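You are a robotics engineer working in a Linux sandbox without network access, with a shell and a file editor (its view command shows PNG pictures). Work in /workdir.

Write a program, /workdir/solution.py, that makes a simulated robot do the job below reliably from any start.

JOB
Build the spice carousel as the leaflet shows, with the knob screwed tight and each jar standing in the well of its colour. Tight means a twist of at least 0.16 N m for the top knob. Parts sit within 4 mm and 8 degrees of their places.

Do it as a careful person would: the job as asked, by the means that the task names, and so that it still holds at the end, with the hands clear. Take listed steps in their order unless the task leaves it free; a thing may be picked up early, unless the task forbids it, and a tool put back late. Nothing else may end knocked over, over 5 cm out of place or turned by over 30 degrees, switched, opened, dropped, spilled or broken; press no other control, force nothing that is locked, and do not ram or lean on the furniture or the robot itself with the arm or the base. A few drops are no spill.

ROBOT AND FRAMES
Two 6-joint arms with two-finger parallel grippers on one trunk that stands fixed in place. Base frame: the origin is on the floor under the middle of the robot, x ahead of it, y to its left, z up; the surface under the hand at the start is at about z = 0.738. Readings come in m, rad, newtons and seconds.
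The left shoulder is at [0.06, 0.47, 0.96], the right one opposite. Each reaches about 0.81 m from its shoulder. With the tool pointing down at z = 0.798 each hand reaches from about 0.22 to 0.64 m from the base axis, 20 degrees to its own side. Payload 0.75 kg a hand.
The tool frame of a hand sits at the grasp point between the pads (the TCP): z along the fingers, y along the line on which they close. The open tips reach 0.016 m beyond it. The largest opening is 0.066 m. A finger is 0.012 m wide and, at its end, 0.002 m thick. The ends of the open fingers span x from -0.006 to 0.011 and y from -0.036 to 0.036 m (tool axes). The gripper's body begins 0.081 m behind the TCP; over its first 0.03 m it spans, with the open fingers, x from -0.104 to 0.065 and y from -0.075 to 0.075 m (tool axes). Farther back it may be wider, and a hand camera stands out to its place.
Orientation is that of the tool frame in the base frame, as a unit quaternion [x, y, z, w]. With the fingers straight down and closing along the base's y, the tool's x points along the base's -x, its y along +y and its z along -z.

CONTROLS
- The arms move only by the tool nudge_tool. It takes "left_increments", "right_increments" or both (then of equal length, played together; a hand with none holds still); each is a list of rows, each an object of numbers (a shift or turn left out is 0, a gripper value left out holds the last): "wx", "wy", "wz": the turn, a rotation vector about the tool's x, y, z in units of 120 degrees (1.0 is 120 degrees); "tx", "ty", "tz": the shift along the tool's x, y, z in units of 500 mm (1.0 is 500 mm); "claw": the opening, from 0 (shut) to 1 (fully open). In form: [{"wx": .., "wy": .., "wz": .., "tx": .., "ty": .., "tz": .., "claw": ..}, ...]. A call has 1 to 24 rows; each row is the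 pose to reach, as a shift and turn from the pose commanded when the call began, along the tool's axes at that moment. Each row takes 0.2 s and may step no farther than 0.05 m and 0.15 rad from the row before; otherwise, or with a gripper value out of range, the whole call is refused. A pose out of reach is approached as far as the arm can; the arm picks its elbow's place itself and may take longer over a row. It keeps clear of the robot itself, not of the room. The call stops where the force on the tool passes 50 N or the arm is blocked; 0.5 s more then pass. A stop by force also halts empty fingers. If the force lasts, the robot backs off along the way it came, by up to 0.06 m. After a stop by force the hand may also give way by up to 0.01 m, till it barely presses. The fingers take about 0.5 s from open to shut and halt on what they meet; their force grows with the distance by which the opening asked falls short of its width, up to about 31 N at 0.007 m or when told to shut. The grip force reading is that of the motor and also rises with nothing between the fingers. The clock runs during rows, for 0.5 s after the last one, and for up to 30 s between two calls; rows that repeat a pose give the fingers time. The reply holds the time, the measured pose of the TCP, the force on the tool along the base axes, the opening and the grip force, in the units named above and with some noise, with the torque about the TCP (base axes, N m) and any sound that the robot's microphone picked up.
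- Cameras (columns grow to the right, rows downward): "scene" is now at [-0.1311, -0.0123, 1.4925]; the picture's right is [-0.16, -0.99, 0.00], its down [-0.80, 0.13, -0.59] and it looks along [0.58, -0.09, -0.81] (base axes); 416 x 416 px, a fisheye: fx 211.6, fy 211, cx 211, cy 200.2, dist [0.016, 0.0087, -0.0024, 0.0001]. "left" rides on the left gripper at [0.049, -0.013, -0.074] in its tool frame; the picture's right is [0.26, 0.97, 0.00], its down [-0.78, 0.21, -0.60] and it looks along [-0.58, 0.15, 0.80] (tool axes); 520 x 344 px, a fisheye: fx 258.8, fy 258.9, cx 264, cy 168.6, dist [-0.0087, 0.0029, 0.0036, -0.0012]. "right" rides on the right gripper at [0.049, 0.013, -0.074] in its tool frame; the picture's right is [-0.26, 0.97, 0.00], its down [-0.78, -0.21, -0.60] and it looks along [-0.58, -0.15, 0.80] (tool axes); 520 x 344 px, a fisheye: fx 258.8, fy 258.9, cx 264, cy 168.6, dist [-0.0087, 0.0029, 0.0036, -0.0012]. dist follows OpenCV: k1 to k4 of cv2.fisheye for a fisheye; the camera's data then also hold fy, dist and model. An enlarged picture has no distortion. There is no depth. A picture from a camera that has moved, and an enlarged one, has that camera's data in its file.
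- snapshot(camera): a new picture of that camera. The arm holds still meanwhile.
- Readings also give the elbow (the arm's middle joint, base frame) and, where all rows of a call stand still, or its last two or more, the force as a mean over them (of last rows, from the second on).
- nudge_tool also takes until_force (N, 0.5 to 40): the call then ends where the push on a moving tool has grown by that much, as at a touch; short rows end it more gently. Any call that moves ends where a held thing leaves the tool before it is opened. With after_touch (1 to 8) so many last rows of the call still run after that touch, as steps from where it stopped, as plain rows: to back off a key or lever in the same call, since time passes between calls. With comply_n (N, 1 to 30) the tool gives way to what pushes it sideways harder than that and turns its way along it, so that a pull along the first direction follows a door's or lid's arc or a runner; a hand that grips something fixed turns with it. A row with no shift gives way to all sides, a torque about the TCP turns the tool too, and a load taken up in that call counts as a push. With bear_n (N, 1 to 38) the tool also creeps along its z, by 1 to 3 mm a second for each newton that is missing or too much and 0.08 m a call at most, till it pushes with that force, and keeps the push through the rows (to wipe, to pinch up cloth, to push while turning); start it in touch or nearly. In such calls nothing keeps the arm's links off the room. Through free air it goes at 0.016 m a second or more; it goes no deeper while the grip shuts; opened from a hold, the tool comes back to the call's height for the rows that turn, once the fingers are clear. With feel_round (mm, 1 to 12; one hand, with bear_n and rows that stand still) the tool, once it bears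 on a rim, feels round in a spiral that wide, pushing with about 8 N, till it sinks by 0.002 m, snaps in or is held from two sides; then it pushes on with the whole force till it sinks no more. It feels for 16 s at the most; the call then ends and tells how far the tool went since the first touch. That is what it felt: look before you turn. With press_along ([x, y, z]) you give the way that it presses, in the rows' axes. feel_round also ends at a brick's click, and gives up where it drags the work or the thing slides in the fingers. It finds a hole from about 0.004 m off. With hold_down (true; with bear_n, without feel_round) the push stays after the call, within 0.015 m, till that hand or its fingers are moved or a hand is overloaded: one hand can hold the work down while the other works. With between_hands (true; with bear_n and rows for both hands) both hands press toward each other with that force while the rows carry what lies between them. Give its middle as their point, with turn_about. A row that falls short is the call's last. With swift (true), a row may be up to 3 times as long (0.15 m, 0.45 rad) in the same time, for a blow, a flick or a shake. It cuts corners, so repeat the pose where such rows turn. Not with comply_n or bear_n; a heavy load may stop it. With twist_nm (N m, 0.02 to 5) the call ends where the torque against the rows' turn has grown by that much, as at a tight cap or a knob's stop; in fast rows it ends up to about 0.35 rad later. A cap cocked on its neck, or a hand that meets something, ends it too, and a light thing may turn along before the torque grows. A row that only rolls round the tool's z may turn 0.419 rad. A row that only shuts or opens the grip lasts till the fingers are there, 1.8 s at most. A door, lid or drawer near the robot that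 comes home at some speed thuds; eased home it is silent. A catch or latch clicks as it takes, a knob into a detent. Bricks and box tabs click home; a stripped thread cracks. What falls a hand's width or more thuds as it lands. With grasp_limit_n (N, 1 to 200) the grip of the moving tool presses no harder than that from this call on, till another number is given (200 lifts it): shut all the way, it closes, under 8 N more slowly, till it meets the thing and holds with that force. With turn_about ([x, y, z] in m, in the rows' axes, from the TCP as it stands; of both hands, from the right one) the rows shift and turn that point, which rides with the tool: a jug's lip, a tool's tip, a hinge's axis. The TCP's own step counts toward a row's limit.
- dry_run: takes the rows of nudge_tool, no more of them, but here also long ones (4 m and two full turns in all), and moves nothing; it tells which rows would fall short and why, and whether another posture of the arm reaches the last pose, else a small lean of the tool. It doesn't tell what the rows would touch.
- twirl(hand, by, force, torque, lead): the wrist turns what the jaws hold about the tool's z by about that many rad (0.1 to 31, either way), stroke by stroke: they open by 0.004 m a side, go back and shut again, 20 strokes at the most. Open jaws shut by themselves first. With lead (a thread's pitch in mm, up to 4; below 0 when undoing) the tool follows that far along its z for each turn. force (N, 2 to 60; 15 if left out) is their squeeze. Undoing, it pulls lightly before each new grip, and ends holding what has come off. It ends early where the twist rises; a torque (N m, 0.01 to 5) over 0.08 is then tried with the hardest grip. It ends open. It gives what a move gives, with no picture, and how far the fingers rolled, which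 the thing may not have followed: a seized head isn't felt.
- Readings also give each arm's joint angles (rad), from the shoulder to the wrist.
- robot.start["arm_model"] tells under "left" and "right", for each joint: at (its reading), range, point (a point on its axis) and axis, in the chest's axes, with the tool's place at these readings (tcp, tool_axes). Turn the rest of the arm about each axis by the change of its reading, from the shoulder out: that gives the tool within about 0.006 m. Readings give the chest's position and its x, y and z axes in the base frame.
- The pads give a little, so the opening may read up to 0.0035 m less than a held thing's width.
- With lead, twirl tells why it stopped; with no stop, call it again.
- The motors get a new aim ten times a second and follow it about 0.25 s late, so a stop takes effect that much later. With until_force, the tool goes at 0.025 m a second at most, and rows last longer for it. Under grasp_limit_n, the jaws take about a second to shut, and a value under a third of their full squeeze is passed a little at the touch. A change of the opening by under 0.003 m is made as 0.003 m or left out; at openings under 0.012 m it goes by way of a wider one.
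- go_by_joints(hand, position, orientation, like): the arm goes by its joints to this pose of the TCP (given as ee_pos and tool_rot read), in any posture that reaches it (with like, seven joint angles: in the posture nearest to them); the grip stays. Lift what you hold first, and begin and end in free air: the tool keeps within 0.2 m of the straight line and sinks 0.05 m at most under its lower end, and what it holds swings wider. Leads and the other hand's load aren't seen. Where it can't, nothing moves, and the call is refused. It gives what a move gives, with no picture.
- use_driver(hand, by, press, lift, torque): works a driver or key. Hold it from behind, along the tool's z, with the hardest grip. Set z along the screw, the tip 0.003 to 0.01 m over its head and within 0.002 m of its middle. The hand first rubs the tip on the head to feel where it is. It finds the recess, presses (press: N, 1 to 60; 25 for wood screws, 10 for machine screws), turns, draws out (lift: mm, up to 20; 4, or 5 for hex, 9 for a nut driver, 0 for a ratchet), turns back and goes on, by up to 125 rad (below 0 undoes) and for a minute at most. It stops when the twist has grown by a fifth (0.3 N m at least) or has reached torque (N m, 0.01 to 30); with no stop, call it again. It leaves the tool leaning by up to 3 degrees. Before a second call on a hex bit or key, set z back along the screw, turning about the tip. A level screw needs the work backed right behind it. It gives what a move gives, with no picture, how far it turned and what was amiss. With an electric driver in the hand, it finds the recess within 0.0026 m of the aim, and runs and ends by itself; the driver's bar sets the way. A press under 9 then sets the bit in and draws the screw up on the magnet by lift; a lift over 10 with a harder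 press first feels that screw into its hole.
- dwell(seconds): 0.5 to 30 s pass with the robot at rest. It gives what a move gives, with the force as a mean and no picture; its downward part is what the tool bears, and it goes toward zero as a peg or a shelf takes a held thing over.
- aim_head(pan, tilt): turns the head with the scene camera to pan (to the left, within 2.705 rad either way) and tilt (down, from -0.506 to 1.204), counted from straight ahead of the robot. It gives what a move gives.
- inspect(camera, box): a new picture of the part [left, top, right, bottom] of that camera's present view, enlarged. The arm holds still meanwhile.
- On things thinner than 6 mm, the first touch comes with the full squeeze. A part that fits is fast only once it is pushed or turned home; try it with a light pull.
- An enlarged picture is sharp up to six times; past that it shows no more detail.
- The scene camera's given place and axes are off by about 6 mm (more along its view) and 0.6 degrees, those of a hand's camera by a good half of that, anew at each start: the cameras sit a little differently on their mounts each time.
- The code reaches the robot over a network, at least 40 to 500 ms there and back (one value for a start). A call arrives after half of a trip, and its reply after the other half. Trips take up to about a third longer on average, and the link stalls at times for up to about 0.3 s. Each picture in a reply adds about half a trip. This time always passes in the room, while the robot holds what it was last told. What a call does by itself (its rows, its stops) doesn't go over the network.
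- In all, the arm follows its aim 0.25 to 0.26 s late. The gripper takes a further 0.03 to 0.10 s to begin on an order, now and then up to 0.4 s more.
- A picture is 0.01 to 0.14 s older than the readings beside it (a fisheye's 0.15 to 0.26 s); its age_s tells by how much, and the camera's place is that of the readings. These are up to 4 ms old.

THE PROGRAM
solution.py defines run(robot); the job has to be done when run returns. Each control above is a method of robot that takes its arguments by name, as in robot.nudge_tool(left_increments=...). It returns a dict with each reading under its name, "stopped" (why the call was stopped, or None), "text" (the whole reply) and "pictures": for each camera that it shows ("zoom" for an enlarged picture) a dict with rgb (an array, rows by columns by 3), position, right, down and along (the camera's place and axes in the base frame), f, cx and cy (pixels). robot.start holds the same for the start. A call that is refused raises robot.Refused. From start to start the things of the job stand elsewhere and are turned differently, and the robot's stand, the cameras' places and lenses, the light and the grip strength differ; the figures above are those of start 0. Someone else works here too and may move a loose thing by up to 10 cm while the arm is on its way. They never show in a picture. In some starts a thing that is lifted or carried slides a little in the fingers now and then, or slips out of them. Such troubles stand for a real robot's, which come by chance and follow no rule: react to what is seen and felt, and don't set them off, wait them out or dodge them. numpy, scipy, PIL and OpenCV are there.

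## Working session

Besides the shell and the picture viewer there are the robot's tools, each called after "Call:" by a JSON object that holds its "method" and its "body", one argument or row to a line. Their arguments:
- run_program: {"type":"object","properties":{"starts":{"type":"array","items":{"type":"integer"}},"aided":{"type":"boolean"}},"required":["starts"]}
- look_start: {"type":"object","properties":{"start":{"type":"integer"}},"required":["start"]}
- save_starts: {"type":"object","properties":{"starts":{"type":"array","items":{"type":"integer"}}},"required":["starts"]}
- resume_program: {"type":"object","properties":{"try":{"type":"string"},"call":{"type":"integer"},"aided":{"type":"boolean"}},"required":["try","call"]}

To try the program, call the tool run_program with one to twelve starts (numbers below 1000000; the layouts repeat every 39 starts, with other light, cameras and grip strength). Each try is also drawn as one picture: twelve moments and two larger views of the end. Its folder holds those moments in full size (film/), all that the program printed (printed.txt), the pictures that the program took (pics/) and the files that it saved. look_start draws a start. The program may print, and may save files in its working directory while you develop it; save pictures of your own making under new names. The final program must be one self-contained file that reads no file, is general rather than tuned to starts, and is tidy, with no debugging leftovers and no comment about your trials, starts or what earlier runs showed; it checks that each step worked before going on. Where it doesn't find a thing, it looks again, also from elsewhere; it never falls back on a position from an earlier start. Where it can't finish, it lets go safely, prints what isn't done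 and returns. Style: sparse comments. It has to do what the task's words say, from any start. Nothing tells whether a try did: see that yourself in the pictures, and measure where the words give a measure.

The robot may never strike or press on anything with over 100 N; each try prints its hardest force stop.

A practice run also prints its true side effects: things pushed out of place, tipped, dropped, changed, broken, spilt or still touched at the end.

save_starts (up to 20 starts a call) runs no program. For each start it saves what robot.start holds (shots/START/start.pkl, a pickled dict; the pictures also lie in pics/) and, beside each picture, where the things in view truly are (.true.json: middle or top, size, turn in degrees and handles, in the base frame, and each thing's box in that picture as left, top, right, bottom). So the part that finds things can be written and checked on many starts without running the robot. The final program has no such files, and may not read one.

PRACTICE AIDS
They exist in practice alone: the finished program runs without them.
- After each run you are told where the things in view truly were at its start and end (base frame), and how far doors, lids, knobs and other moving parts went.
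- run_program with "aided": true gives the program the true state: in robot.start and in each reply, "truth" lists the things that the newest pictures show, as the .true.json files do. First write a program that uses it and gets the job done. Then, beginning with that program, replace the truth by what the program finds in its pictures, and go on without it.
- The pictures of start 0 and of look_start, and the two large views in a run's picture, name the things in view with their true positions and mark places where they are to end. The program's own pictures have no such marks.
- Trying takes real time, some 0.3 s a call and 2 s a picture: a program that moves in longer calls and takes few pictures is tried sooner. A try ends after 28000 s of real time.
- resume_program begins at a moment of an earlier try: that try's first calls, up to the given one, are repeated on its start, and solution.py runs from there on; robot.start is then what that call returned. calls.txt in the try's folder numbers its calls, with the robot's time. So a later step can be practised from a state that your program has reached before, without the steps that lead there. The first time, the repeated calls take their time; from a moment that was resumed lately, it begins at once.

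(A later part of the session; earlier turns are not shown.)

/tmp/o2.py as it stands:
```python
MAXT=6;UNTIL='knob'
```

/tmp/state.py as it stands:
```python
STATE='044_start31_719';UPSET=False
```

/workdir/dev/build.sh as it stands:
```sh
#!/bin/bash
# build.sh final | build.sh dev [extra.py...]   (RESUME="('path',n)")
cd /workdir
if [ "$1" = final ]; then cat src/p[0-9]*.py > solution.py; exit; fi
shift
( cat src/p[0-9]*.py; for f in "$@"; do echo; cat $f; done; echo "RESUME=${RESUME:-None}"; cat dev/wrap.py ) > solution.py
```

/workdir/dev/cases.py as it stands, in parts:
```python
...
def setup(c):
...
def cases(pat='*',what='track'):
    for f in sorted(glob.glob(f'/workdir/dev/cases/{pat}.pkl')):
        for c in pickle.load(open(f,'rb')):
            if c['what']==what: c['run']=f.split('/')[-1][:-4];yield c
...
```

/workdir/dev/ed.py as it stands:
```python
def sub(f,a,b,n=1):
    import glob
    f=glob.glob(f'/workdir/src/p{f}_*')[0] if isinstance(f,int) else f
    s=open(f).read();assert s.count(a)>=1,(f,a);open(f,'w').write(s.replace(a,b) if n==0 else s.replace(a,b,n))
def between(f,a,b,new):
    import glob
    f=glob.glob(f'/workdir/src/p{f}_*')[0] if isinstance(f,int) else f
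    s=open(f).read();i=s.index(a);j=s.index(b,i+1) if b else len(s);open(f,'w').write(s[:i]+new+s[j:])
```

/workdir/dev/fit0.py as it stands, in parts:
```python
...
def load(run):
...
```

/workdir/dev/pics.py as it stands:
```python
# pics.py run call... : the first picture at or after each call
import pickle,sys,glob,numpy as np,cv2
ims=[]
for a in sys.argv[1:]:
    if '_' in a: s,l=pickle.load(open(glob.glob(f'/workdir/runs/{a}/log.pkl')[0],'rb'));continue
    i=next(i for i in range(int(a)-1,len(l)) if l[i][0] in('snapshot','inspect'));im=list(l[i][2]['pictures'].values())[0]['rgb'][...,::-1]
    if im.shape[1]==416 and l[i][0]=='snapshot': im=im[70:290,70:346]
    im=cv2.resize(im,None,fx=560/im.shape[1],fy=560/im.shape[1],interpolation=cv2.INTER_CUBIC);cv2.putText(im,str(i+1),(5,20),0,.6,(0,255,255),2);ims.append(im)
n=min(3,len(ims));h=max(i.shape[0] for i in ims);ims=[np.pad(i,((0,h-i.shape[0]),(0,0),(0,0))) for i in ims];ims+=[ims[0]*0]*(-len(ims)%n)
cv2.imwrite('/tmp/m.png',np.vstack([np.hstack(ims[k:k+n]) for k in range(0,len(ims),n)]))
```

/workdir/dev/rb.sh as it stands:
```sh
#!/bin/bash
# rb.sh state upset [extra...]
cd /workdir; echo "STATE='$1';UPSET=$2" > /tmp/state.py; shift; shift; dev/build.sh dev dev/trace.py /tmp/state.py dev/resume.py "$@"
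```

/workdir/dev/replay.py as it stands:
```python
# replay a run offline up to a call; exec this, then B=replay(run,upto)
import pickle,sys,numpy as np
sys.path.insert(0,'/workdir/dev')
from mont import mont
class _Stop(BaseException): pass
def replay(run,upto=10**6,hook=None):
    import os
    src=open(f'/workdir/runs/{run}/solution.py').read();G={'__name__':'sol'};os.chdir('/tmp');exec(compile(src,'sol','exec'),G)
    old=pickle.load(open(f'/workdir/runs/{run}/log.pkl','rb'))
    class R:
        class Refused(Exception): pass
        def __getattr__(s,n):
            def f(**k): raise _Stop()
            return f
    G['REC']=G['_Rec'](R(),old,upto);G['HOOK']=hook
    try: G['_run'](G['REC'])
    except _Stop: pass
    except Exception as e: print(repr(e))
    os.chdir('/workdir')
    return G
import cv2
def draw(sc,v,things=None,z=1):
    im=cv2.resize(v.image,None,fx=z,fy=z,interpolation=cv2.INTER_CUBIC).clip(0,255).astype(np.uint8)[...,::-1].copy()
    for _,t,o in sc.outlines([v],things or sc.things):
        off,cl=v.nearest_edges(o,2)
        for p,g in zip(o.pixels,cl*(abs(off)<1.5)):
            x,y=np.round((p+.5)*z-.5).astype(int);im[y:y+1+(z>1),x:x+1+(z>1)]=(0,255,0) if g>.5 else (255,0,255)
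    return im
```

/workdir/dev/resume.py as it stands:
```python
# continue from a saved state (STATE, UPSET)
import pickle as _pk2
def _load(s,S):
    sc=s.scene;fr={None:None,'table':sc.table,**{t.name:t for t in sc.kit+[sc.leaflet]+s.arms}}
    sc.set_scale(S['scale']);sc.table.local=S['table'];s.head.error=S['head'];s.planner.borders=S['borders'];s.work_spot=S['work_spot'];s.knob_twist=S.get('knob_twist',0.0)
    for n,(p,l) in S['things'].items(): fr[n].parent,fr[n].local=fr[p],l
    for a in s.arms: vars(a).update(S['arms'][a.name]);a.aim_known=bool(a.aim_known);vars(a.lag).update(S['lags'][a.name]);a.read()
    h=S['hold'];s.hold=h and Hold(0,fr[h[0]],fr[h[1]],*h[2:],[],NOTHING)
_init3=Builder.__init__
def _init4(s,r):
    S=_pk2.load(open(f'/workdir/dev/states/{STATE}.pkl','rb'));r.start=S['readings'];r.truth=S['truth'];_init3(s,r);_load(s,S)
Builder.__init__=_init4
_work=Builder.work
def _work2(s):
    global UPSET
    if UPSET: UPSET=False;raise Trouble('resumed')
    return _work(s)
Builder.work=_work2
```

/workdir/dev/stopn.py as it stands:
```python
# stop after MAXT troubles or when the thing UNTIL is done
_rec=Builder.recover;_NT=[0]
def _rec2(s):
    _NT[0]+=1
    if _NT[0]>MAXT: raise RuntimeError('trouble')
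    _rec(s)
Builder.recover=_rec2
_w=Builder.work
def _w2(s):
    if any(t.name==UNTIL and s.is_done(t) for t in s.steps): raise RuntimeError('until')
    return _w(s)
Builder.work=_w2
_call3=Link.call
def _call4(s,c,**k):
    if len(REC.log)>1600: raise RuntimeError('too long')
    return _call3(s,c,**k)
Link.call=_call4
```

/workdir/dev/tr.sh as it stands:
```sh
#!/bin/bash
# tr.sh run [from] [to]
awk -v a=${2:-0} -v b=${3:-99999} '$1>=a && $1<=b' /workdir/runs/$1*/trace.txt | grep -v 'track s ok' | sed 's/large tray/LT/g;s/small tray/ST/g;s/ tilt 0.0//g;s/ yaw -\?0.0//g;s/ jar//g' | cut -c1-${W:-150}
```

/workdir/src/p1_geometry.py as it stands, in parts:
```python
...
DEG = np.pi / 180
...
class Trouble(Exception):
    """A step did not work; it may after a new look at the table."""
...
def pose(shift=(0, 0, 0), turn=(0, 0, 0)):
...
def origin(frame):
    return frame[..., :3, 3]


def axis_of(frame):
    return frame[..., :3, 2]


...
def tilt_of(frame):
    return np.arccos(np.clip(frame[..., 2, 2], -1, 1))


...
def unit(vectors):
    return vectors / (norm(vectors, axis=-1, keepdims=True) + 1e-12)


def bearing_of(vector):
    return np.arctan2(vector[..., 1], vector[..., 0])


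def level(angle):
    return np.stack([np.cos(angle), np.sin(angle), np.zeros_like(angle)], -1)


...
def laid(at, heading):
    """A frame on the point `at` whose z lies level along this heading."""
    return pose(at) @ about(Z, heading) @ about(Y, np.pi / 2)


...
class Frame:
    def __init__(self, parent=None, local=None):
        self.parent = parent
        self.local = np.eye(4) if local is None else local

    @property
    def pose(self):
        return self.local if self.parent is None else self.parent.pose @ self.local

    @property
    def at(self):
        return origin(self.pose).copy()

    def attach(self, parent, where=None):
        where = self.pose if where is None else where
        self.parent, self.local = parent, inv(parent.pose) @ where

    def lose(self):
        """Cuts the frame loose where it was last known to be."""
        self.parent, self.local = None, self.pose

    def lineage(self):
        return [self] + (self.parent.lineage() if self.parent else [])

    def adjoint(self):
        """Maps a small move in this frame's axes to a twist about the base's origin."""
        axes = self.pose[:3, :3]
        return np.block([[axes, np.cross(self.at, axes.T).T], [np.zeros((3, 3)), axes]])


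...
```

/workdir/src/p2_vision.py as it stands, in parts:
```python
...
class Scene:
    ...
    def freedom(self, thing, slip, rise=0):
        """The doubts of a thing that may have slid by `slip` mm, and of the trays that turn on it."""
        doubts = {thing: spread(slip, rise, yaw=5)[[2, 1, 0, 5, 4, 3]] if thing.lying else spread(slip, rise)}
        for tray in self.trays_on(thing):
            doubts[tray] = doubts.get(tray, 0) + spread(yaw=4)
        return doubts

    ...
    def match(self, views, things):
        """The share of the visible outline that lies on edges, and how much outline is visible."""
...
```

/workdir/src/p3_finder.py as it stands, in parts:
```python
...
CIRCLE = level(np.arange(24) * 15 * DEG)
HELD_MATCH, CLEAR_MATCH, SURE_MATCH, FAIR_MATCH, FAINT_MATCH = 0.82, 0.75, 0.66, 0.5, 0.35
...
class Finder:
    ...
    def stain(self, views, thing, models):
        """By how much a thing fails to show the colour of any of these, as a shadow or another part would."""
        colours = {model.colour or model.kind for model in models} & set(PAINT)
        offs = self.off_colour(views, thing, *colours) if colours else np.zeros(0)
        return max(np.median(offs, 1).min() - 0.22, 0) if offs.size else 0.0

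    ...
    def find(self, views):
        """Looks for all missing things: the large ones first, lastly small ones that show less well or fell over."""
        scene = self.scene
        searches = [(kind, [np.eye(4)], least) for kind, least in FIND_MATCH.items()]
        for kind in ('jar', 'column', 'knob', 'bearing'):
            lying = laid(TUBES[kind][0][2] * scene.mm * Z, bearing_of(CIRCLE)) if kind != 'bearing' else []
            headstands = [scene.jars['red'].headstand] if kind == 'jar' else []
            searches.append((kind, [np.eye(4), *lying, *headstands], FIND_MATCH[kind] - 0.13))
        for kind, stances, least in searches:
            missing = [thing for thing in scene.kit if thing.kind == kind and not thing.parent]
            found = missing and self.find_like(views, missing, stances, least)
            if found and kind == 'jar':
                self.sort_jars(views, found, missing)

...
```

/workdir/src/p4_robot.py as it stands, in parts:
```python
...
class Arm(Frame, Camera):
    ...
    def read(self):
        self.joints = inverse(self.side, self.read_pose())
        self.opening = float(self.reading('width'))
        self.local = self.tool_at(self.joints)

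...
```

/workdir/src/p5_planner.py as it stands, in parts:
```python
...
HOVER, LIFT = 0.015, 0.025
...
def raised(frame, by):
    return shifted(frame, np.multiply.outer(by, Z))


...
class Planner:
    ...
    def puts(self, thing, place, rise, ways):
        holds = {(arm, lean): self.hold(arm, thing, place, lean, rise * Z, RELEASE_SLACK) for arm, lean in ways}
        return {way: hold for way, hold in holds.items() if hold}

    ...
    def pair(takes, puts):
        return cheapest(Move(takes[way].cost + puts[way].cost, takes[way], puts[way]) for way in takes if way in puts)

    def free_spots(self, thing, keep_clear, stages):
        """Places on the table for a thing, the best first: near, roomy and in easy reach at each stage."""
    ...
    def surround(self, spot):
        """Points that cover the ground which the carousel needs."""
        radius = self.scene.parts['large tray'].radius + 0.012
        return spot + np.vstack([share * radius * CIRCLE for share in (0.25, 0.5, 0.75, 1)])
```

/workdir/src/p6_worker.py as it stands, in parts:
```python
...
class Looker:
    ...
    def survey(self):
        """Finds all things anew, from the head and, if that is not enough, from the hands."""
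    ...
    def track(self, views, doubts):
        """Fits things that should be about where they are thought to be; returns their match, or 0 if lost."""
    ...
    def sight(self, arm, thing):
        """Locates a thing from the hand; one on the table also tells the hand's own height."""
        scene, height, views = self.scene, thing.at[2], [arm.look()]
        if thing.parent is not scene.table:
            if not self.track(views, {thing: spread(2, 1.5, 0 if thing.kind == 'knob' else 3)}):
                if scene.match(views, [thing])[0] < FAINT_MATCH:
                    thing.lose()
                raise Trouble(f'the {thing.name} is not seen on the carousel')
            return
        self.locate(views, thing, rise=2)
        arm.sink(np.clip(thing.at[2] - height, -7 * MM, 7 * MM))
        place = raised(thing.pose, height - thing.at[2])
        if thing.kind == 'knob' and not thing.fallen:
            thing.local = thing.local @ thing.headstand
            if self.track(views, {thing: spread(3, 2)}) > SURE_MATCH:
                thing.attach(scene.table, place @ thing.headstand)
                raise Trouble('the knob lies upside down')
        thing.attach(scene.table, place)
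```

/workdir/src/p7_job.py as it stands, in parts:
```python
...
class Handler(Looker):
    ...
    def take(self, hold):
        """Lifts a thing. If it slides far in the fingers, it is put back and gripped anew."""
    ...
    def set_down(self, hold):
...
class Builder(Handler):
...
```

```bash
cd /workdir; grep -v "turn_on\|settle\|spin\|review\|track s" runs/049_start31/trace.txt | sed 's/large tray/LT/g;s/small tray/ST/g;s/ yaw \S*//g' | cut -c1-110 | sed -n 3,60p; echo; W=130 dev/tr.sh 044_start34 958 990 | grep -v "review" | head -24
```

```text
5   track l ok m 0.76 sh 1.0 ; knob [0.5 0.9 5.5] tilt 0.0 h 5.5 |T [0.3 -9.9 6.] 180
5   track l ok m 0.87 sh 0.9 ; knob [4. 0.8 -2.2] tilt 180.0 h 22.1 |T [4.3 -9.2 3.8] 180
5   TROUBLE the knob lies upside down
5 recover
7  slide [-0.2 0.3 -0.7] F [2.6 0.1 -4.8]
7  survey
17 bring knob
17  clear_away knob
17   grip knob left lean 135 at [0.567, 0.453, 0.759] cost 0.9
23    track l ok m 0.81 sh 1.0 ; knob [1.3 -1.6 1.5] tilt 180.0 h 20.3 |T [5.4 -9.6 2.] 180
26    track l ok m 0.80 sh 0.9 ; knob [-0.6 0.9 1.3] tilt 180.0 h 20.2 |T [4.8 -8.7 1.9] 180
29    shut 0.0313 33.3
32   track l ok m 0.86 sh 0.8 ; knob [-0.1 -0.1 0.] tilt 179.8 h 43.8 |T [5.1 -8.8 0.5] 180
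32   set_down knob left lean 135 at [0.566, 0.439, 0.756] cost 1.3
37    track l ok m 0.74 sh 0.8 ; knob [-0.2 0. 0.5] tilt 90.1 h 40.8 |T [4.9 -9.2 1.9] 90
39    slide [0.2 1. -0.9] F [0.7 -1.4 5.2] h 17.5 |T [4.6 -9.2 1.5] 90
44    track l ok m 0.78 sh 1.0 ; knob [-0.6 1.3 0.7] tilt 90.0 h 16.4 |T [4.3 -7.9 0.5] 90
44 bring knob
44  clear_away knob
44   grip knob left lean 38 at [0.565, 0.44, 0.756] cost 0.5
51    track l ok m 0.94 sh 0.7 ; knob [1.2 -3.9 0.8] tilt 90.0 h 16.5 |T [5.3 -11.8 0.6] 90
54    track l ok m 0.80 sh 0.8 ; knob [-0.5 1.4 0.3] tilt 90.0 h 16.0 |T [4.9 -10.4 0.1] 90
60    shut 0.0309 32.6
63   track l ok m 0.81 sh 0.6 ; knob [-0.6 0. -1.2] tilt 90.0 h 35.1 |T [4.7 -10.4 -0.8] 90
63   set_down knob left lean 38 at [0.566, 0.436, 0.74] cost 0.6
68    track l ok m 0.67 sh 0.7 ; knob [0.4 1. 0.] tilt 0.6 h 25.6 |T [5.2 -4.3 -0.8] 0
70    slide [0.3 -0.5 0.4] F [-6.1 2.8 4.2] h -0.5 |T [5.6 -4.5 0.1] 0
75    track l ok m 0.99 sh 1.0 ; knob [-0.5 -2.1 -0.9] tilt 0.0 h -0.9 |T [4.1 -7.4 -0.3] 0
75    track l LOST m 0.36 sh 0.9 ; knob [0. 0. 0.] tilt 180.0 h 18.0 |T [4.1 -7.4 -0.3] 0
75 bring knob
75  grip knob left lean 0 at [0.564, 0.434, 0.74] cost 0.4
80   track l ok m 0.90 sh 1.0 ; knob [0.4 -1.7 0.9] tilt 0.0 h 0.9 |T [4.4 -9.1 1.4] 0
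80   track l LOST m 0.32 sh 0.9 ; knob [0. 0. 0.] tilt 180.0 h 19.7 |T [4.4 -9.1 1.4] 0
83   track l ok m 0.82 sh 1.0 ; knob [-0.2 0.3 0.8] tilt 0.0 h 0.8 |T [4.3 -8.9 1.4] 0
83   track l ok m 0.53 sh 1.0 ; knob [1.4 0.2 2.3] tilt 180.0 h 22.0 |T [5.7 -8.7 3.7] 0
86   shut 0.0309 33.2
89  track l ok m 0.67 sh 0.9 ; knob [-0.3 0.2 -0.] tilt 0.3 h 25.7 |T [4.2 -8. 0.2] 0
89  insert knob left lean 0 at [0.337, 0.016, 0.938] cost 1.5
94   track l ok m 0.53 sh 0.9 ; knob [-0.4 0.7 -0.] tilt 0.5 h 226.8 |T [-0.6 -4.7 0.4] 3
94   track l ok m 0.79 sh 0.6 ; foot [-0.2 0.4 0.1] tilt 0.0 h 0.7 |T [-0. -5.3 1.] 0 ; LT [-0.2 0.4 0.1] tilt
100   slide [0.1 0. -2.2] F [9.7 -15.3 3.] h 209.2 |T [-0.2 -4.2 -0.3] 2
104   slide [-0.4 1. 1.2] F [-3.5 5.6 -4.8] h 210.1 |T [-0.8 -4.8 0.6] 0
107   track l ok m 0.65 sh 0.9 ; knob [0.4 -0.8 0.] tilt 0.1 h 224.4 |T [-0.1 -5.2 -0.] 0
107   track l ok m 0.75 sh 0.6 ; foot [0.8 -0. 0.1] tilt 0.0 h 0.9 |T [0.7 -5.3 1.1] 0 ; LT [0.8 -0. 0.1] tilt
116   slide [-0.5 0.7 -2.6] F [3.1 -7.4 12.9] h 209.8 |T [0.2 -5. 0.3] 1
120   slide [-0.9 1. 0.9] F [-7.5 13.6 -4.8] h 213.5 |T [-0.3 -4.8 0.] 0
123   track l ok m 0.61 sh 1.0 ; knob [0.1 0.3 -0.] tilt 0.9 h 230.4 |T [0.4 -5.2 -0.] 1
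123   track l ok m 0.76 sh 0.6 ; foot [-0. 0.5 -0.1] tilt 0.0 h 0.8 |T [0.7 -4.7 1.] 0 ; LT [-0. 0.5 -0.1] til
126   slide [0.2 -0.8 -2.1] F [9.2 -15.1 3.7] h 209.2 |T [-0.4 -4.9 0.7] 0
130   slide [0.8 -1.3 4.6] F [-7. 11.5 -15.2] h 206.9 |T [0.6 -5. 0.5] 0
130  screw_down left knob
139   track l ok m 0.73 sh 1.0 ; knob [1.3 -3.6 -2.2] tilt 0.0 h 204.3 |T [-0.1 -6.6 -1.2] 0
141   shut 0.0318 33.0
151   track l ok m 0.81 sh 1.0 ; knob [-0.5 -0.6 0.5] tilt 0.0 h 203.7 |T [-0. -6.9 -0.8] 0
154   shut 0.0309 32.8
164   track l ok m 0.75 sh 1.0 ; knob [-1. -0.1 0.] tilt 0.0 h 202.5 |T [-0. -6.7 -1.] 0
167   shut 0.0316 33.2
177   track l ok m 0.83 sh 1.0 ; knob [-0.3 -0.1 0.1] tilt 0.0 h 201.3 |T [-0.2 -6.3 -1.1] 0

961   track r ok m 0.92 sh 1.0 ; purple [0.6 0.4 0.2] h 0.2 |T [0.1 0.2 0.2] 0
962   settle 1 [-0.7 -1.7 0.3]
964   track r ok m 0.88 sh 1.0 ; purple [0.1 0. 0.1] h 0.1 |T [0.2 0.2 0.2] 0
967   settle 3 [0.3 -1. -0.7]
968   settle 1 [-1.3 -0.5 -0.7]
969   shut 0.0426 33.1
972  track r ok m 0.84 sh 0.9 ; purple [-0.5 0.6 0.1] tilt 0.7 h 22.7 |T [0.2 0.4 -0.2] 0
972  insert purple right lean 27 at [0.347, 0.085, 0.87] cost 0.9
972   TROUBLE the right arm finds no free way
972 recover
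973  survey
984  set_down purple right lean 27 at [0.47, -0.416, 0.73] cost 0.7
988   track r ok m 0.91 sh 0.9 ; purple [0.2 -0.1 -0.] tilt 0.9 h 24.3 |T [-0.6 0.4 -0.7] 1
990   slide [0.4 -0.7 -0.2] F [0.3 -0.9 5.6] h 0.2 |T [-0.5 0.7 0.2] 0
```

```bash
cd /workdir; cat > /tmp/x.py <<'EOF'
_sd=Builder.set_down
def _sd2(s,h):
    _sd(s,h)
    if h.thing.fallen: h.thing.lose();raise Trouble('test')
_b=Builder.build
def _exp(s):
    P=s.planner
    for jar in (s.scene.jars['black'],s.scene.jars['orange']):
        kc=P.surround(s.scene.foot.at)
        def go(leans,places):
            takes=P.takes(jar,jar.pose,np.array(leans)*DEG)
            for pl in places:
                m=P.pair(takes,P.puts(jar,pl,LIFT,takes))
                if m and not m.put.blockers and not m.take.blockers and (tilt_of(pl)>2 or P.takes(jar,pl,[135*DEG])): s.take(m.take);s.set_down(m.put);return
            print('no move')
        go([49],[laid(origin(p)+jar.radius*Z-jar.height/2*level(h),h) for p in P.free_spots(jar,kc,[]) for h in bearing_of(CIRCLE[::3])])
        go([135],[p@jar.headstand for p in P.free_spots(jar,kc,[])])
    for c in('black','orange'): s.scene.jars[c].lose()
    s.hold=None;s.survey()
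    Builder.set_down=_sd2;_b(s)
Builder.build=_exp
EOF
echo "MAXT=9;UNTIL=''" > /tmp/o2.py; dev/rb.sh 044_start31_719 False /tmp/o2.py dev/stopn.py /tmp/x.py
```

```text
(no output)
```

Call:
{"method": "resume_program", "body": {
  "try": "044_start31",
  "call": 719,
  "aided": true
}}

```text
start 31: the program ran to its end; ended at 1739 s after 336 calls; force stops 0; side effects: none; picture: runs/050_start31/film.png
truly, at the start (base frame, m): carousel foot middle [0.434, 0.031, 0.845], turned 128.0 degrees; thrust bearing middle [0.392, 0.162, 0.744], turned -9.0 degrees; wooden column middle [0.589, 0.223, 0.77], turned -107.0 degrees; paprika jar middle [0.53, 0.532, 0.773], turned -160.0 degrees; turmeric jar middle [0.383, -0.139, 0.773], turned -29.0 degrees; oregano jar middle [0.319, 0.417, 0.773], turned 15.0 degrees; cumin jar middle [0.32, -0.338, 0.773], turned -37.0 degrees; ginger jar middle [0.3, 0.077, 0.773], turned -121.0 degrees; large carousel tray middle [0.492, 0.379, 0.756], turned -87.0 degrees; cayenne jar middle [0.364, -0.22, 0.773], turned -74.0 degrees; sumac jar middle [0.576, -0.043, 0.773], turned -164.0 degrees; cloves jar middle [0.487, 0.232, 0.773], turned -66.0 degrees; nutmeg jar middle [0.299, 0.307, 0.773], turned -103.0 degrees; small carousel tray middle [0.53, -0.226, 0.777], turned -159.0 degrees; top knob middle [0.325, 0.241, 0.749], turned 100.0 degrees
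truly, at the end (base frame, m): 
Looking again, since the knob lies upside down.
Looking again, since test.
Looking again, since the knob lies upside down.
Looking again, since test.
Looking again, since the knob lies upside down.
Looking again, since there is no way to move the knob.
Looking again, since there is no way to move the knob.
Looking again, since there is no way to move the knob.
Not done: knob, orange jar, purple jar, black jar, pink jar.
calls 336 cpu 104
```

```bash
cd /workdir; grep  "FOUND\|MISS\|TROUB\|SOUND\|grip\|set_down\|shut\|track l.*knob" runs/050_start31/trace.txt | sed 's/large tray/LT/g;s/small tray/ST/g;s/ yaw \S*//g' | cut -c1-105 | head -70
```

```text
0 grip black jar left lean 49 at [0.489, 0.225, 0.74] cost 0.7
12  shut 0.0394 32.9
15 set_down black jar left lean 49 at [0.471, 0.197, 0.76] cost 0.4
27 grip black jar left lean 135 at [0.473, 0.194, 0.76] cost 1.1
39  shut 0.0394 33.7
42 set_down black jar left lean 135 at [0.47, 0.196, 0.806] cost 0.8
54 grip orange jar right lean 49 at [0.363, -0.226, 0.74] cost 0.8
69  shut 0.0394 33.3
72 set_down orange jar right lean 49 at [0.329, -0.224, 0.76] cost 0.4
85 grip orange jar right lean 135 at [0.33, -0.214, 0.76] cost 1.1
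98  shut 0.0396 33.2
101 set_down orange jar right lean 135 at [0.326, -0.212, 0.806] cost 0.7
124  FOUND orange jar [0.32 -0.21 0.74] |T [-3.4 -3.6 -0.2] 179
124  FOUND black jar [0.47 0.19 0.74] |T [0.4 -7.6 -0.2] 180
124  grip knob left lean 0 at [0.563, 0.45, 0.74] cost 0.2
130   track l ok m 0.77 sh 1.0 ; knob [-0.2 0.5 6.5] tilt 0.0 h 6.5 |T [-0.2 -10.4 7.1] 180
130   track l ok m 0.87 sh 0.9 ; knob [4.7 1.1 -3.6] tilt 180.0 h 21.8 |T [4.5 -9.3 3.5] 180
130   TROUBLE the knob lies upside down
142   grip knob left lean 135 at [0.567, 0.453, 0.759] cost 0.9
148    track l ok m 0.81 sh 1.0 ; knob [1.1 -1.2 2.1] tilt 180.0 h 21.0 |T [5.3 -9.2 2.7] 180
151    track l ok m 0.74 sh 1.0 ; knob [-0.4 0.8 1.5] tilt 180.0 h 20.4 |T [4.8 -8.4 2.1] 180
154    shut 0.0315 33.2
157   track l ok m 0.78 sh 0.8 ; knob [0.1 -0.7 -0.] tilt 179.6 h 43.9 |T [6.9 -8.8 25.6] 180
157   set_down knob left lean 135 at [0.566, 0.439, 0.756] cost 1.3
163    track l ok m 0.62 sh 0.8 ; knob [-0.3 -0. 0.4] tilt 89.9 h 40.9 |T [3.5 -13.3 32.] 180
170    track l ok m 0.78 sh 1.0 ; knob [0.7 2.6 0.8] tilt 90.0 h 16.5 |T [4.2 -10.9 7.6] 180
170   TROUBLE test
183   FOUND knob [0.57 0.46 0.75] lying |T [5.4 -7.8 6.] 180
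183   grip knob left lean 49 at [0.57, 0.462, 0.755] cost 0.6
189    track l ok m 0.63 sh 0.8 ; knob [0.9 -1. 0.5] tilt 90.0 h 15.4 |T [5.4 -8.7 6.5] 180
192    track l ok m 0.56 sh 0.8 ; knob [-3.1 -2.1 3.] tilt 90.0 h 17.9 |T [4.7 -11.1 9.] 180
195    shut 0.0315 32.9
198   track l ok m 0.51 sh 0.7 ; knob [0.8 -0. -2.1] tilt 90.0 h 37.8 |T [3.6 -12.2 28.9] 180
198   set_down knob left lean 49 at [0.566, 0.46, 0.74] cost 0.9
204    track l LOST m 0.34 sh 0.9 ; knob [0. 0. 0.] tilt 0.4 h 25.0 |T [2.7 -0. 25.5] 180
204    track l ok m 0.71 sh 0.8 ; - [0.6 1.7 -4.2] tilt 125.8 h 35.2 ; knob [0.9 3.2 -4.] tilt 5.5 h 20.9
204    track l ok m 0.71 sh 0.8 ; - [0.4 1.2 2.7] tilt 125.7 h 42.1 ; knob [0.9 3.3 2.9] tilt 5.5 h 20.9 
211    track l ok m 0.73 sh 1.0 ; knob [-1.8 -3. -5.8] tilt 0.0 h -5.8 |T [1.1 -4. -5.2] 180
211    track l ok m 0.73 sh 0.9 ; knob [0.2 0.7 4.5] tilt 180.0 h 17.6 |T [1.3 -3.2 -0.7] 180
211    TROUBLE the knob lies upside down
224   grip knob left lean 135 at [0.564, 0.454, 0.759] cost 1.5
230    track l ok m 0.83 sh 1.0 ; knob [1.1 -1.7 1.5] tilt 180.0 h 20.3 |T [1.6 -8.7 2.] 180
233    track l ok m 0.79 sh 0.9 ; knob [-0.3 1.5 1.8] tilt 180.0 h 20.7 |T [1.3 -7.2 2.4] 180
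237    shut 0.0309 32.5
240   track l ok m 0.78 sh 0.8 ; knob [0.3 -0.1 -0.] tilt 179.9 h 43.0 |T [1.2 -7.3 24.7] 180
240   set_down knob left lean 135 at [0.566, 0.439, 0.756] cost 1.9
246    track l ok m 0.67 sh 0.8 ; knob [-0.5 0. -0.4] tilt 89.7 h 39.6 |T [3.7 -15.7 30.8] 180
253    track l ok m 0.77 sh 1.0 ; knob [-0.1 2.5 0.8] tilt 90.0 h 16.5 |T [2.8 -11.5 7.6] 180
253   TROUBLE test
266   FOUND knob [0.57 0.46 0.75] lying |T [4. -8.3 6.] 180
266   grip knob left lean 56 at [0.569, 0.462, 0.755] cost 1.2
272    track l ok m 0.62 sh 0.8 ; knob [-4.2 -3.6 4.8] tilt 90.0 h 19.7 |T [1.8 -12.1 10.8] 180
275    track l ok m 0.59 sh 0.8 ; knob [1.1 -0.5 0.4] tilt 90.0 h 15.2 |T [2.3 -12.6 6.4] 180
278    shut 0.0316 32.9
281   track l ok m 0.53 sh 0.8 ; knob [0.5 -0. -1.8] tilt 89.9 h 37.5 |T [1.3 -13.3 28.7] 180
281   set_down knob left lean 56 at [0.566, 0.46, 0.74] cost 1.7
287    track l ok m 0.58 sh 0.8 ; knob [-4.1 2.2 -0.] tilt 0.4 h 23.9 |T [-1.1 2.1 24.5] 180
294    track l ok m 0.76 sh 1.0 ; knob [5.6 3.4 -6.] tilt 0.0 h -6.0 |T [9.4 2.9 -5.4] 180
294    track l ok m 0.80 sh 0.9 ; knob [-0.4 -1.2 5.8] tilt 180.0 h 18.7 |T [9. 1.7 0.4] 180
294    TROUBLE the knob lies upside down
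307   TROUBLE there is no way to move the knob
316   TROUBLE there is no way to move the knob
325   TROUBLE there is no way to move the knob
```

```bash
cd /workdir; python3 - <<'EOF'
import pickle
log=pickle.load(open('runs/050_start31/log.pkl','rb'))[1]
print([(i+1,len(e[2].get('truth',[]))) for i,e in enumerate(log) if i%14==0])
EOF
python3 dev/pics.py 050_start31 54 113 170 189 | tail -1
```

```text
[(1, 14), (15, 14), (29, 15), (43, 13), (57, 13), (71, 14), (85, 13), (99, 13), (113, 0), (127, 0), (141, 0), (155, 0), (169, 0), (183, 0), (197, 0), (211, 0), (225, 0), (239, 0), (253, 0), (267, 0), (281, 0), (295, 0), (309, 0), (323, 0)]
```

View /tmp/m.png

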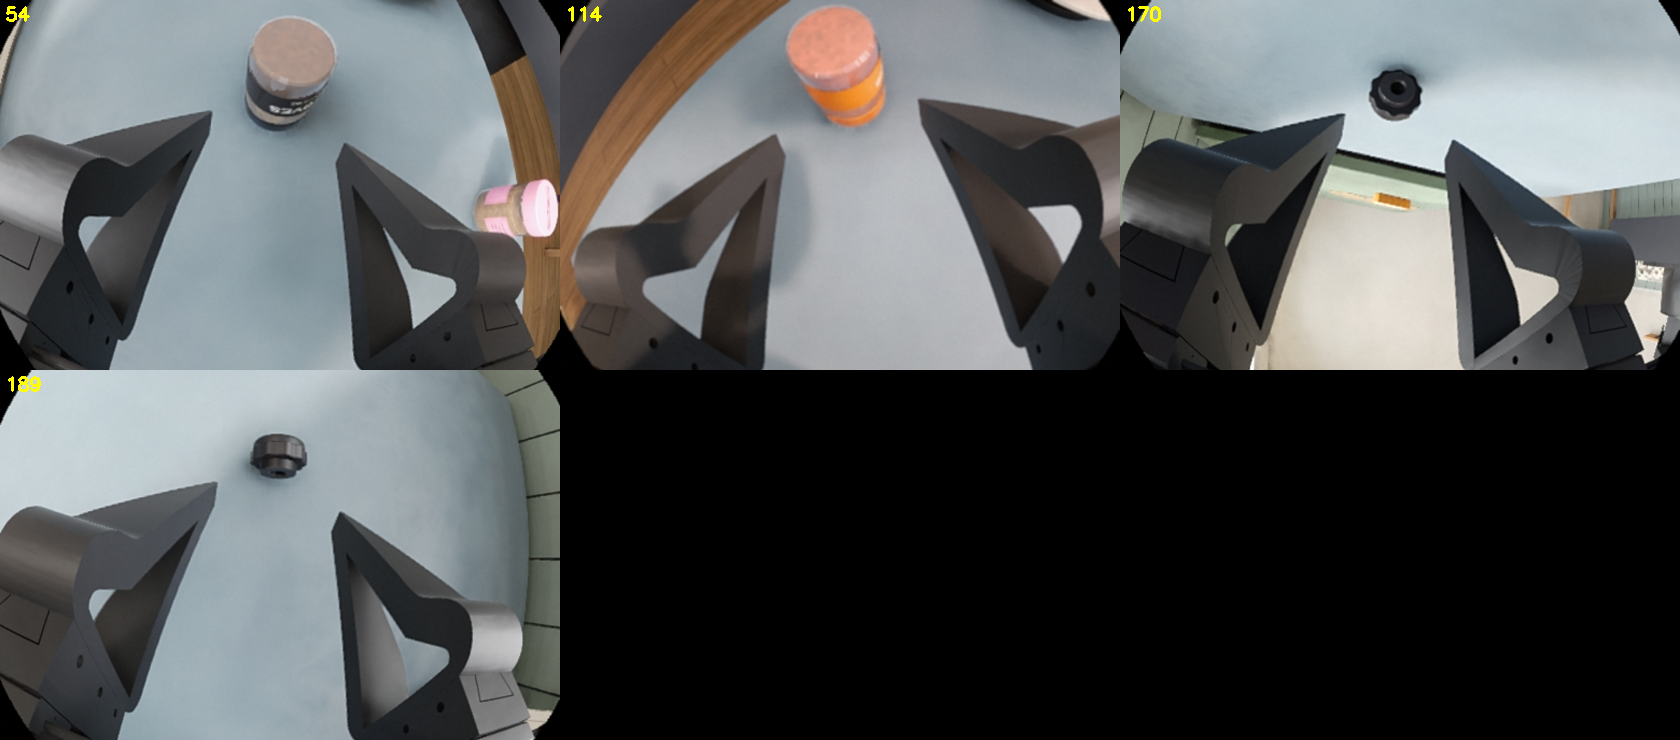

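```bash
cd /workdir; timeout 400 python3 dev/mkcases.py 050_start31 049_start31; cat > /tmp/k.py <<'EOF'
exec(open('/workdir/dev/cases.py').read())
R={}
for c in cases(sys.argv[1]):
    if c['by'][:2]!=['locate','sight']: continue
    L,F,V,D=setup(c);t=next(iter(D))
    if t.kind not in('jar','knob'): continue
    if not L.track(V,D): continue
    def merit(): return L.scene.match(V,[t])[0],max(unit(t.at-V[0].at)@axis_of(t.pose),0),L.finder.stain(V,t,[t])
    a=merit();tl=tilt_of(t.pose)/DEG;t.local=t.local@t.headstand;L.track(V,L.scene.freedom(t,3,2));b=merit()
    if tl>10 or c['run'][:3]=='050' and t.kind=='knob': print(c['run'][:3],c['n'],t.name[:4],'%.0f'%tl,np.array(a),np.array(b))
    else: R.setdefault(t.kind,[]).append((b[0]-a[0],*a,*b))
for k,v in R.items(): print(k,len(v),np.array(sorted(v)[-4:]))
EOF
timeout 170 python3 /tmp/k.py '0[45][90]_start31'
```

```text
050_start31 116
049_start31 49
049 23 knob 180 [0.81 0.87 0.  ] [0.9 0.  0. ]
049 26 knob 180 [0.8  0.93 0.  ] [0.71 0.   0.  ]
049 44 knob 90 [0.78 0.88 0.06] [0.94 0.   0.  ]
049 51 knob 90 [0.94 0.   0.  ] [0.08 0.56 0.13]
049 54 knob 90 [0.8 0.  0. ] [0.17 0.43 0.12]
050 27 blac 90 [0.96 0.   0.  ] [0.62 0.33 0.03]
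050 33 blac 90 [0.85 0.81 0.  ] [0.66 0.   0.  ]
050 36 blac 90 [0.78 0.84 0.01] [0.7 0.  0. ]
050 85 oran 90 [0.84 0.   0.  ] [0.61 0.35 0.19]
050 92 oran 90 [0.87 0.77 0.11] [0.63 0.   0.03]
050 95 oran 90 [0.88 0.79 0.17] [0.68 0.   0.05]
050 130 knob 0 [0.77 0.   0.07] [0.87 0.93 0.01]
050 148 knob 180 [0.81 0.87 0.02] [0.91 0.   0.  ]
050 151 knob 180 [0.74 0.92 0.  ] [0.75 0.   0.  ]
050 170 knob 90 [0.78 0.88 0.08] [0.95 0.   0.  ]
050 189 knob 90 [0.63 0.   0.  ] [0.78 0.31 0.  ]
050 192 knob 90 [0.57 0.   0.  ] [0.73 0.15 0.  ]
050 211 knob 0 [0.75 0.   0.  ] [0.74 0.49 0.  ]
050 230 knob 180 [0.83 0.87 0.  ] [0.92 0.   0.  ]
050 233 knob 180 [0.79 0.93 0.  ] [0.72 0.   0.  ]
050 253 knob 90 [0.77 0.88 0.05] [0.95 0.   0.  ]
050 272 knob 90 [0.62 0.   0.03] [0.75 0.18 0.  ]
050 275 knob 90 [0.59 0.   0.02] [0.71 0.12 0.  ]
050 294 knob 0 [0.78 0.   0.  ] [0.8  0.25 0.  ]
knob 4 [[-0.64  0.99  0.    0.    0.36  0.54  0.04]
 [-0.58  0.9   0.    0.    0.32  0.94  0.  ]
 [-0.29  0.82  0.    0.    0.53  0.89  0.  ]
 [ 0.11  0.76  0.    0.01  0.87  0.93  0.  ]]
jar 6 [[-0.2   0.78  0.    0.    0.58  0.33  0.  ]
 [-0.2   0.81  0.    0.    0.61  0.21  0.  ]
 [-0.09  0.89  0.    0.13  0.8   0.77  0.  ]
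 [ 0.03  0.84  0.    0.    0.87  0.79  0.  ]]
```

```bash
cd /workdir; python3 - <<'EOF'
exec(open('/workdir/dev/ed.py').read())
sub(1,'''
    @property
    def headstand(self):
        return pose(self.height * Z, np.pi * X)
''','')
sub(3,'''            headstands = [scene.jars['red'].headstand] if kind == 'jar' else []
''','')
sub(3,"*lying, *headstands]","*lying]")
between(6,"        place = raised(thing.pose, height - thing.at[2])",None,'''        place = raised(thing.pose, height - thing.at[2])
        over = pose(thing.height * Z, np.pi * X)
        if thing.kind == 'knob' and self.is_reversed(views, thing, over):
            thing.attach(scene.table, place @ over)
            raise Trouble('the knob lies the other way round')
        thing.attach(scene.table, place)

    def is_reversed(self, views, knob, over):
        """Its outline is much the same either way, so a neck that shows settles it."""
        match = self.scene.match(views, [knob])[0]
        neck_shows = (knob.at - views[0].at) @ axis_of(knob.pose) > 0 and match > SURE_MATCH
        knob.local = knob.local @ over
        return not neck_shows and self.track(views, self.scene.freedom(knob, 3, 2)) > SURE_MATCH


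''')
EOF
cat > /tmp/x.py <<'EOF'
_sd=Builder.set_down
def _sd2(s,h):
    _sd(s,h)
    if h.thing.fallen: h.thing.lose();raise Trouble('test')
Builder.set_down=_sd2
EOF
echo "MAXT=9;UNTIL='knob'" > /tmp/o2.py; dev/rb.sh 044_start31_719 False /tmp/o2.py dev/stopn.py /tmp/x.py; rm dev/cases/050* dev/cases/049*
```

```text
(no output)
```

Call:
{"method": "resume_program", "body": {
  "try": "044_start31",
  "call": 719,
  "aided": true
}}

```text
start 31: the program ran to its end; ended at 1794 s after 368 calls; force stops 0; side effects: none; picture: runs/051_start31/film.png
truly, at the start (base frame, m): carousel foot middle [0.434, 0.031, 0.845], turned 128.0 degrees; thrust bearing middle [0.392, 0.162, 0.744], turned -9.0 degrees; wooden column middle [0.589, 0.223, 0.77], turned -107.0 degrees; paprika jar middle [0.53, 0.532, 0.773], turned -160.0 degrees; turmeric jar middle [0.383, -0.139, 0.773], turned -29.0 degrees; oregano jar middle [0.319, 0.417, 0.773], turned 15.0 degrees; cumin jar middle [0.32, -0.338, 0.773], turned -37.0 degrees; ginger jar middle [0.3, 0.077, 0.773], turned -121.0 degrees; large carousel tray middle [0.492, 0.379, 0.756], turned -87.0 degrees; cayenne jar middle [0.364, -0.22, 0.773], turned -74.0 degrees; sumac jar middle [0.576, -0.043, 0.773], turned -164.0 degrees; cloves jar middle [0.487, 0.232, 0.773], turned -66.0 degrees; nutmeg jar middle [0.299, 0.307, 0.773], turned -103.0 degrees; small carousel tray middle [0.53, -0.226, 0.777], turned -159.0 degrees; top knob middle [0.325, 0.241, 0.749], turned 100.0 degrees
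truly, at the end (base frame, m): carousel foot middle [0.337, 0.025, 0.845], turned 131.0 degrees; wooden column middle [0.336, 0.025, 0.832], turned -148.0 degrees; paprika jar middle [0.39, 0.027, 0.806], turned 62.0 degrees; turmeric jar middle [0.352, 0.076, 0.806], turned -87.0 degrees; oregano jar middle [0.292, 0.054, 0.806], turned -24.0 degrees; cumin jar middle [0.294, -0.009, 0.806], turned 65.0 degrees; ginger jar middle [0.356, -0.025, 0.806], turned -51.0 degrees; large carousel tray middle [0.337, 0.025, 0.785], turned 92.0 degrees; cayenne jar middle [0.364, -0.22, 0.773], turned -74.0 degrees; sumac jar middle [0.576, -0.043, 0.773], turned -164.0 degrees; cloves jar middle [0.487, 0.232, 0.773], turned -66.0 degrees; nutmeg jar middle [0.299, 0.307, 0.773], turned -103.0 degrees; small carousel tray middle [0.336, 0.024, 0.899], turned -129.0 degrees; top knob middle [0.337, 0.025, 0.948], turned -12.0 degrees
Looking again, since the knob lies the other way round.
Looking again, since test.
Looking again, since the knob lies the other way round.
[('build', 1994), ('_w2', 2125)] RuntimeError('until')
calls 368 cpu 52
```

```bash
cd /workdir; cp -r src bak/src_f; dev/build.sh final; python3 - <<'EOF'
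import ast,re,collections
s=open('solution.py').read();t=ast.parse(s)
L=s.split('\n');print(len(L),'long:',[(i+1,len(l)) for i,l in enumerate(L) if len(l)>120])
words=collections.Counter(re.findall(r'\w+',s))
defs=set()
for n in ast.walk(t):
    if isinstance(n,(ast.FunctionDef,ast.ClassDef)): defs.add(n.name)
    if isinstance(n,ast.Name) and isinstance(n.ctx,ast.Store): defs.add(n.id)
    if isinstance(n,ast.Attribute) and isinstance(n.ctx,ast.Store): defs.add(n.attr)
    if isinstance(n,ast.alias): defs.add(n.asname or n.name)
print('unused',[d for d in defs if words[d]<2])
for f in ast.walk(t):
    if isinstance(f,ast.FunctionDef):
        st={n.id for n in ast.walk(f) if isinstance(n,ast.Name) and isinstance(n.ctx,ast.Store)}|{a.arg for a in f.args.args}
        ld={n.id for n in ast.walk(f) if isinstance(n,ast.Name) and isinstance(n.ctx,ast.Load)}
        if st-ld-{'_','self'}: print(f.name,st-ld-{'_','self'})
EOF
sed -n 1,127p src/p1_geometry.py; sed -n 266,380p src/p1_geometry.py
```

```text
2010 long: [(604, 122), (635, 125), (668, 125), (884, 125), (1280, 126), (1289, 123), (1297, 125), (1316, 123), (1366, 121), (1392, 126), (1533, 127), (1535, 129), (1825, 121)]
unused ['__call__', 'run', 'mount']
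outline {'eye', 'spacing'}
hides {'eye'}
"""Builds the spice carousel in the leaflet's order.

All parts are found and measured by fitting their outlines to the pictures; the same
fit calibrates the arms and cameras. Each step is checked, and after any trouble the
hands are emptied and the table is surveyed anew.
"""
import contextlib
import functools
import itertools
from collections import Counter, namedtuple

import cv2
import numpy as np
from numpy.linalg import inv, norm
from scipy.optimize import linear_sum_assignment
from scipy.spatial import ConvexHull, cKDTree
from scipy.spatial.transform import Rotation

MM = 1e-3
DEG = np.pi / 180
X, Y, Z = np.eye(3)


class Trouble(Exception):
    """A step did not work; it may after a new look at the table."""


# ---------------------------------------------------------------- poses

def pose(shift=(0, 0, 0), turn=(0, 0, 0)):
    shift, turn = np.broadcast_arrays(np.asarray(shift, float), np.asarray(turn, float))
    out = np.zeros(shift.shape[:-1] + (4, 4))
    out[..., :3, :3] = Rotation.from_rotvec(turn.reshape(-1, 3).copy()).as_matrix().reshape(turn.shape + (3,))
    out[..., :3, 3] = shift
    out[..., 3, 3] = 1
    return out


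def about(axis, angle):
    return pose(turn=np.multiply.outer(angle, axis))


def origin(frame):
    return frame[..., :3, 3]


def axis_of(frame):
    return frame[..., :3, 2]


def turn_of(frame):
    return Rotation.from_matrix(frame[..., :3, :3]).as_rotvec()


def tilt_of(frame):
    return np.arccos(np.clip(frame[..., 2, 2], -1, 1))


def apply(frame, points):
    return points @ np.swapaxes(frame[..., :3, :3], -1, -2) + origin(frame)[..., None, :]


def shifted(frame, by):
    return pose(by) @ frame


def unit(vectors):
    return vectors / (norm(vectors, axis=-1, keepdims=True) + 1e-12)


def bearing_of(vector):
    return np.arctan2(vector[..., 1], vector[..., 0])


def level(angle):
    return np.stack([np.cos(angle), np.sin(angle), np.zeros_like(angle)], -1)


def upright(frame, at):
    """The frame set on the point `at` with its z turned straight up the shortest way."""
    out = pose(turn=unit(np.cross(axis_of(frame), Z)) * tilt_of(frame)) @ frame
    out[:3, 3] = at
    return out


def laid(at, heading):
    """A frame on the point `at` whose z lies level along this heading."""
    return pose(at) @ about(Z, heading) @ about(Y, np.pi / 2)


def spread(xy=0.0, z=0.0, tilt=0.0, yaw=0.0):
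    """Standard deviations of a pose, from mm and degrees."""
    return np.array([xy * MM, xy * MM, z * MM, tilt * DEG, tilt * DEG, yaw * DEG])


class Frame:
    def __init__(self, parent=None, local=None):
        self.parent = parent
        self.local = np.eye(4) if local is None else local

    @property
    def pose(self):
        return self.local if self.parent is None else self.parent.pose @ self.local

    @property
    def at(self):
        return origin(self.pose).copy()

    def attach(self, parent, where=None):
        where = self.pose if where is None else where
        self.parent, self.local = parent, inv(parent.pose) @ where

    def lose(self):
        """Cuts the frame loose where it was last known to be."""
        self.parent, self.local = None, self.pose

    def lineage(self):
        return [self] + (self.parent.lineage() if self.parent else [])

    def adjoint(self):
        """Maps a small move in this frame's axes to a twist about the base's origin."""
        axes = self.pose[:3, :3]
        return np.block([[axes, np.cross(self.at, axes.T).T], [np.zeros((3, 3)), axes]])


# ---------------------------------------------------------------- the kit


class Leaflet(Thing):
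    """The A3 sheet that leans on its stand; its origin is the middle of the lower edge."""
    height, radius, bulk = 0.265, 0.21, 0.3
    corners = np.array([[0, -210, 4], [0, 210, 4], [152, 210, 265], [152, -210, 265]]) * MM

    def __init__(self):
        Frame.__init__(self)
        self.kind = self.name = 'leaflet'
        self.colour = None

    def outline(self, eye, spacing):
        sides = np.roll(self.corners, -1, 0) - self.corners
        shares = np.linspace(0.02, 0.98, 35)[:, None, None]
        return np.vstack(self.corners + shares * sides), np.tile(unit(sides), (len(shares), 1))

    def hides(self, points, eye):
        return np.zeros(len(points), bool)

    @property
    def middle(self):
        return apply(self.pose, self.corners).mean(0)

    def distance(self, points):
        points = apply(inv(self.pose), points)
        facing = unit(np.cross(self.corners[2] - self.corners[1], Y))
        return np.max([points @ facing, abs(points[..., 1]) - self.radius, points[..., 2] - self.height], 0) - 0.008

    def pieces(self):
        yield self.outline(None, None)[0]


# ---------------------------------------------------------------- the robot's build

UPPER_ARM, ELBOW_OFFSET, FOREARM, HAND = 0.30585, 0.19595, 0.3, 0.1997
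JOINT_LOW = np.array([-3.0, -1.2, 0.42, -2.8, 0.2, -2.9])
JOINT_HIGH = np.array([3.0, 1.2, 2.85, 2.8, 2.12, 2.9])
JOINT_STIFFNESS = np.array([60, 200, 160, 75, 150, 10])
DECK_FRONT, DECK_TOP = 0.2, 0.85
FULL_OPENING, PAD = 0.066, 0.01 * Z


def box(xs, ys, zs):
    return np.array(list(itertools.product(xs, ys, zs))) * MM


@functools.lru_cache(maxsize=None)
def hand_blocks(side, opening_mm):
    """Corners of the convex blocks that make up a hand, in tool axes; the camera is last."""
    half = opening_mm / 2
    knuckle = box((-26, 26), (half + 6, half + 27), [-45])
    finger = [np.vstack([box((-6, 6), (half, half + 2.5), [16]), knuckle]),
              np.vstack([knuckle, box((-20, 20), (half + 6, half + 26), [-81])])]
    bracket = np.vstack([box([-30], (-22, 22), (-116, -140)), box([-107], (-23, 23), (-104, -135))])
    return finger + [block * [1, -1, 1] for block in finger] + [
        box((-20, 20), (-75, 75), (-80, -96)), box((-28, 31), (-75, 75), (-94, -101)),
        box((-33, 24), (-26, 26), (-100, -220)), bracket,
        box((25, 65), (side * 14 - 13, side * 14 + 13), (-65, -88))]


@functools.lru_cache(maxsize=None)
def hand_skin(side, opening_mm):
    points = []
    for block in hand_blocks(side, opening_mm):
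        corners = block.reshape(2, 2, 2, 3)
        sizes = [norm(np.diff(corners, axis=k), axis=-1).max() for k in range(3)]
        grid = np.array(list(itertools.product(*[np.linspace(0, 1, 2 + int(s / 0.014)) for s in sizes])))
        grid = grid[(grid % 1 == 0).any(1)]
        shares = np.stack([1 - grid, grid], -1)
        points.append(np.einsum('na,nb,nc,abcd->nd', shares[:, 0], shares[:, 1], shares[:, 2], corners))
    return np.vstack(points)


def shoulder_of(side):
    """`side` is 1 for the right arm and -1 for the left."""
    return np.array([0.06, -0.47 * side, 0.96])


def forward(side, joints):
    """The elbow, the wrist and the tool's pose."""
    waist, shoulder, elbow, roll, pitch, spin = np.moveaxis(joints, -1, 0)
    base = pose(shoulder_of(side)) @ about(Z, side * waist)
    elbow = base @ about(Y, shoulder + ELBOW_OFFSET) @ pose(UPPER_ARM * Z) @ about(Y, elbow - ELBOW_OFFSET)
    wrist = elbow @ pose(FOREARM * Z) @ about(Z, side * roll) @ about(Y, pitch) @ about(Z, side * spin)
    return origin(elbow), origin(wrist), wrist @ pose(HAND * Z)


def inverse(side, tool):
    reach = origin(tool) - HAND * axis_of(tool) - shoulder_of(side)
    length, heading = norm(reach, axis=-1), bearing_of(reach)
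    bend = np.arccos(np.clip((length ** 2 - UPPER_ARM ** 2 - FOREARM ** 2) / (2 * UPPER_ARM * FOREARM), -1, 1))
    lift = np.arccos(reach[..., 2] / length) - np.arctan2(FOREARM * np.sin(bend), UPPER_ARM + FOREARM * np.cos(bend))
    wrist = about(Y, -lift - bend) @ about(Z, -heading) @ tool
    return np.stack([side * heading, lift - ELBOW_OFFSET, bend + ELBOW_OFFSET,
                     side * np.arctan2(wrist[..., 1, 2], wrist[..., 0, 2]), tilt_of(wrist),
                     side * np.arctan2(wrist[..., 2, 1], -wrist[..., 2, 0])], -1)


def joint_loads(joints):
    """Roughly the torque of the arm's own weight on each joint."""
    _, shoulder, elbow, roll, pitch, _ = np.moveaxis(joints, -1, 0)
    slope = shoulder + elbow
    hand = np.sin(slope) * np.cos(pitch) + np.cos(slope) * np.sin(pitch) * np.cos(roll)
    loads = np.zeros_like(joints)
    loads[..., 2] = 3.4 * np.sin(slope) + 0.6 * hand
    loads[..., 1] = 6.2 * np.sin(shoulder + ELBOW_OFFSET) + loads[..., 2]
    loads[..., 3] = -0.6 * np.sin(slope) * np.sin(pitch) * np.sin(roll)
    loads[..., 4] = 0.6 * (np.cos(slope) * np.sin(pitch) + np.sin(slope) * np.cos(pitch) * np.cos(roll))
    return loads


def yield_per_newton(side, joints):
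    """How far each joint gives way to a push on the fingers from below."""
    tools = forward(side, joints[..., None, :] + 1e-6 * np.eye(7, 6))[2]
    heights = (origin(tools) + 0.01 * axis_of(tools))[..., 2]
```

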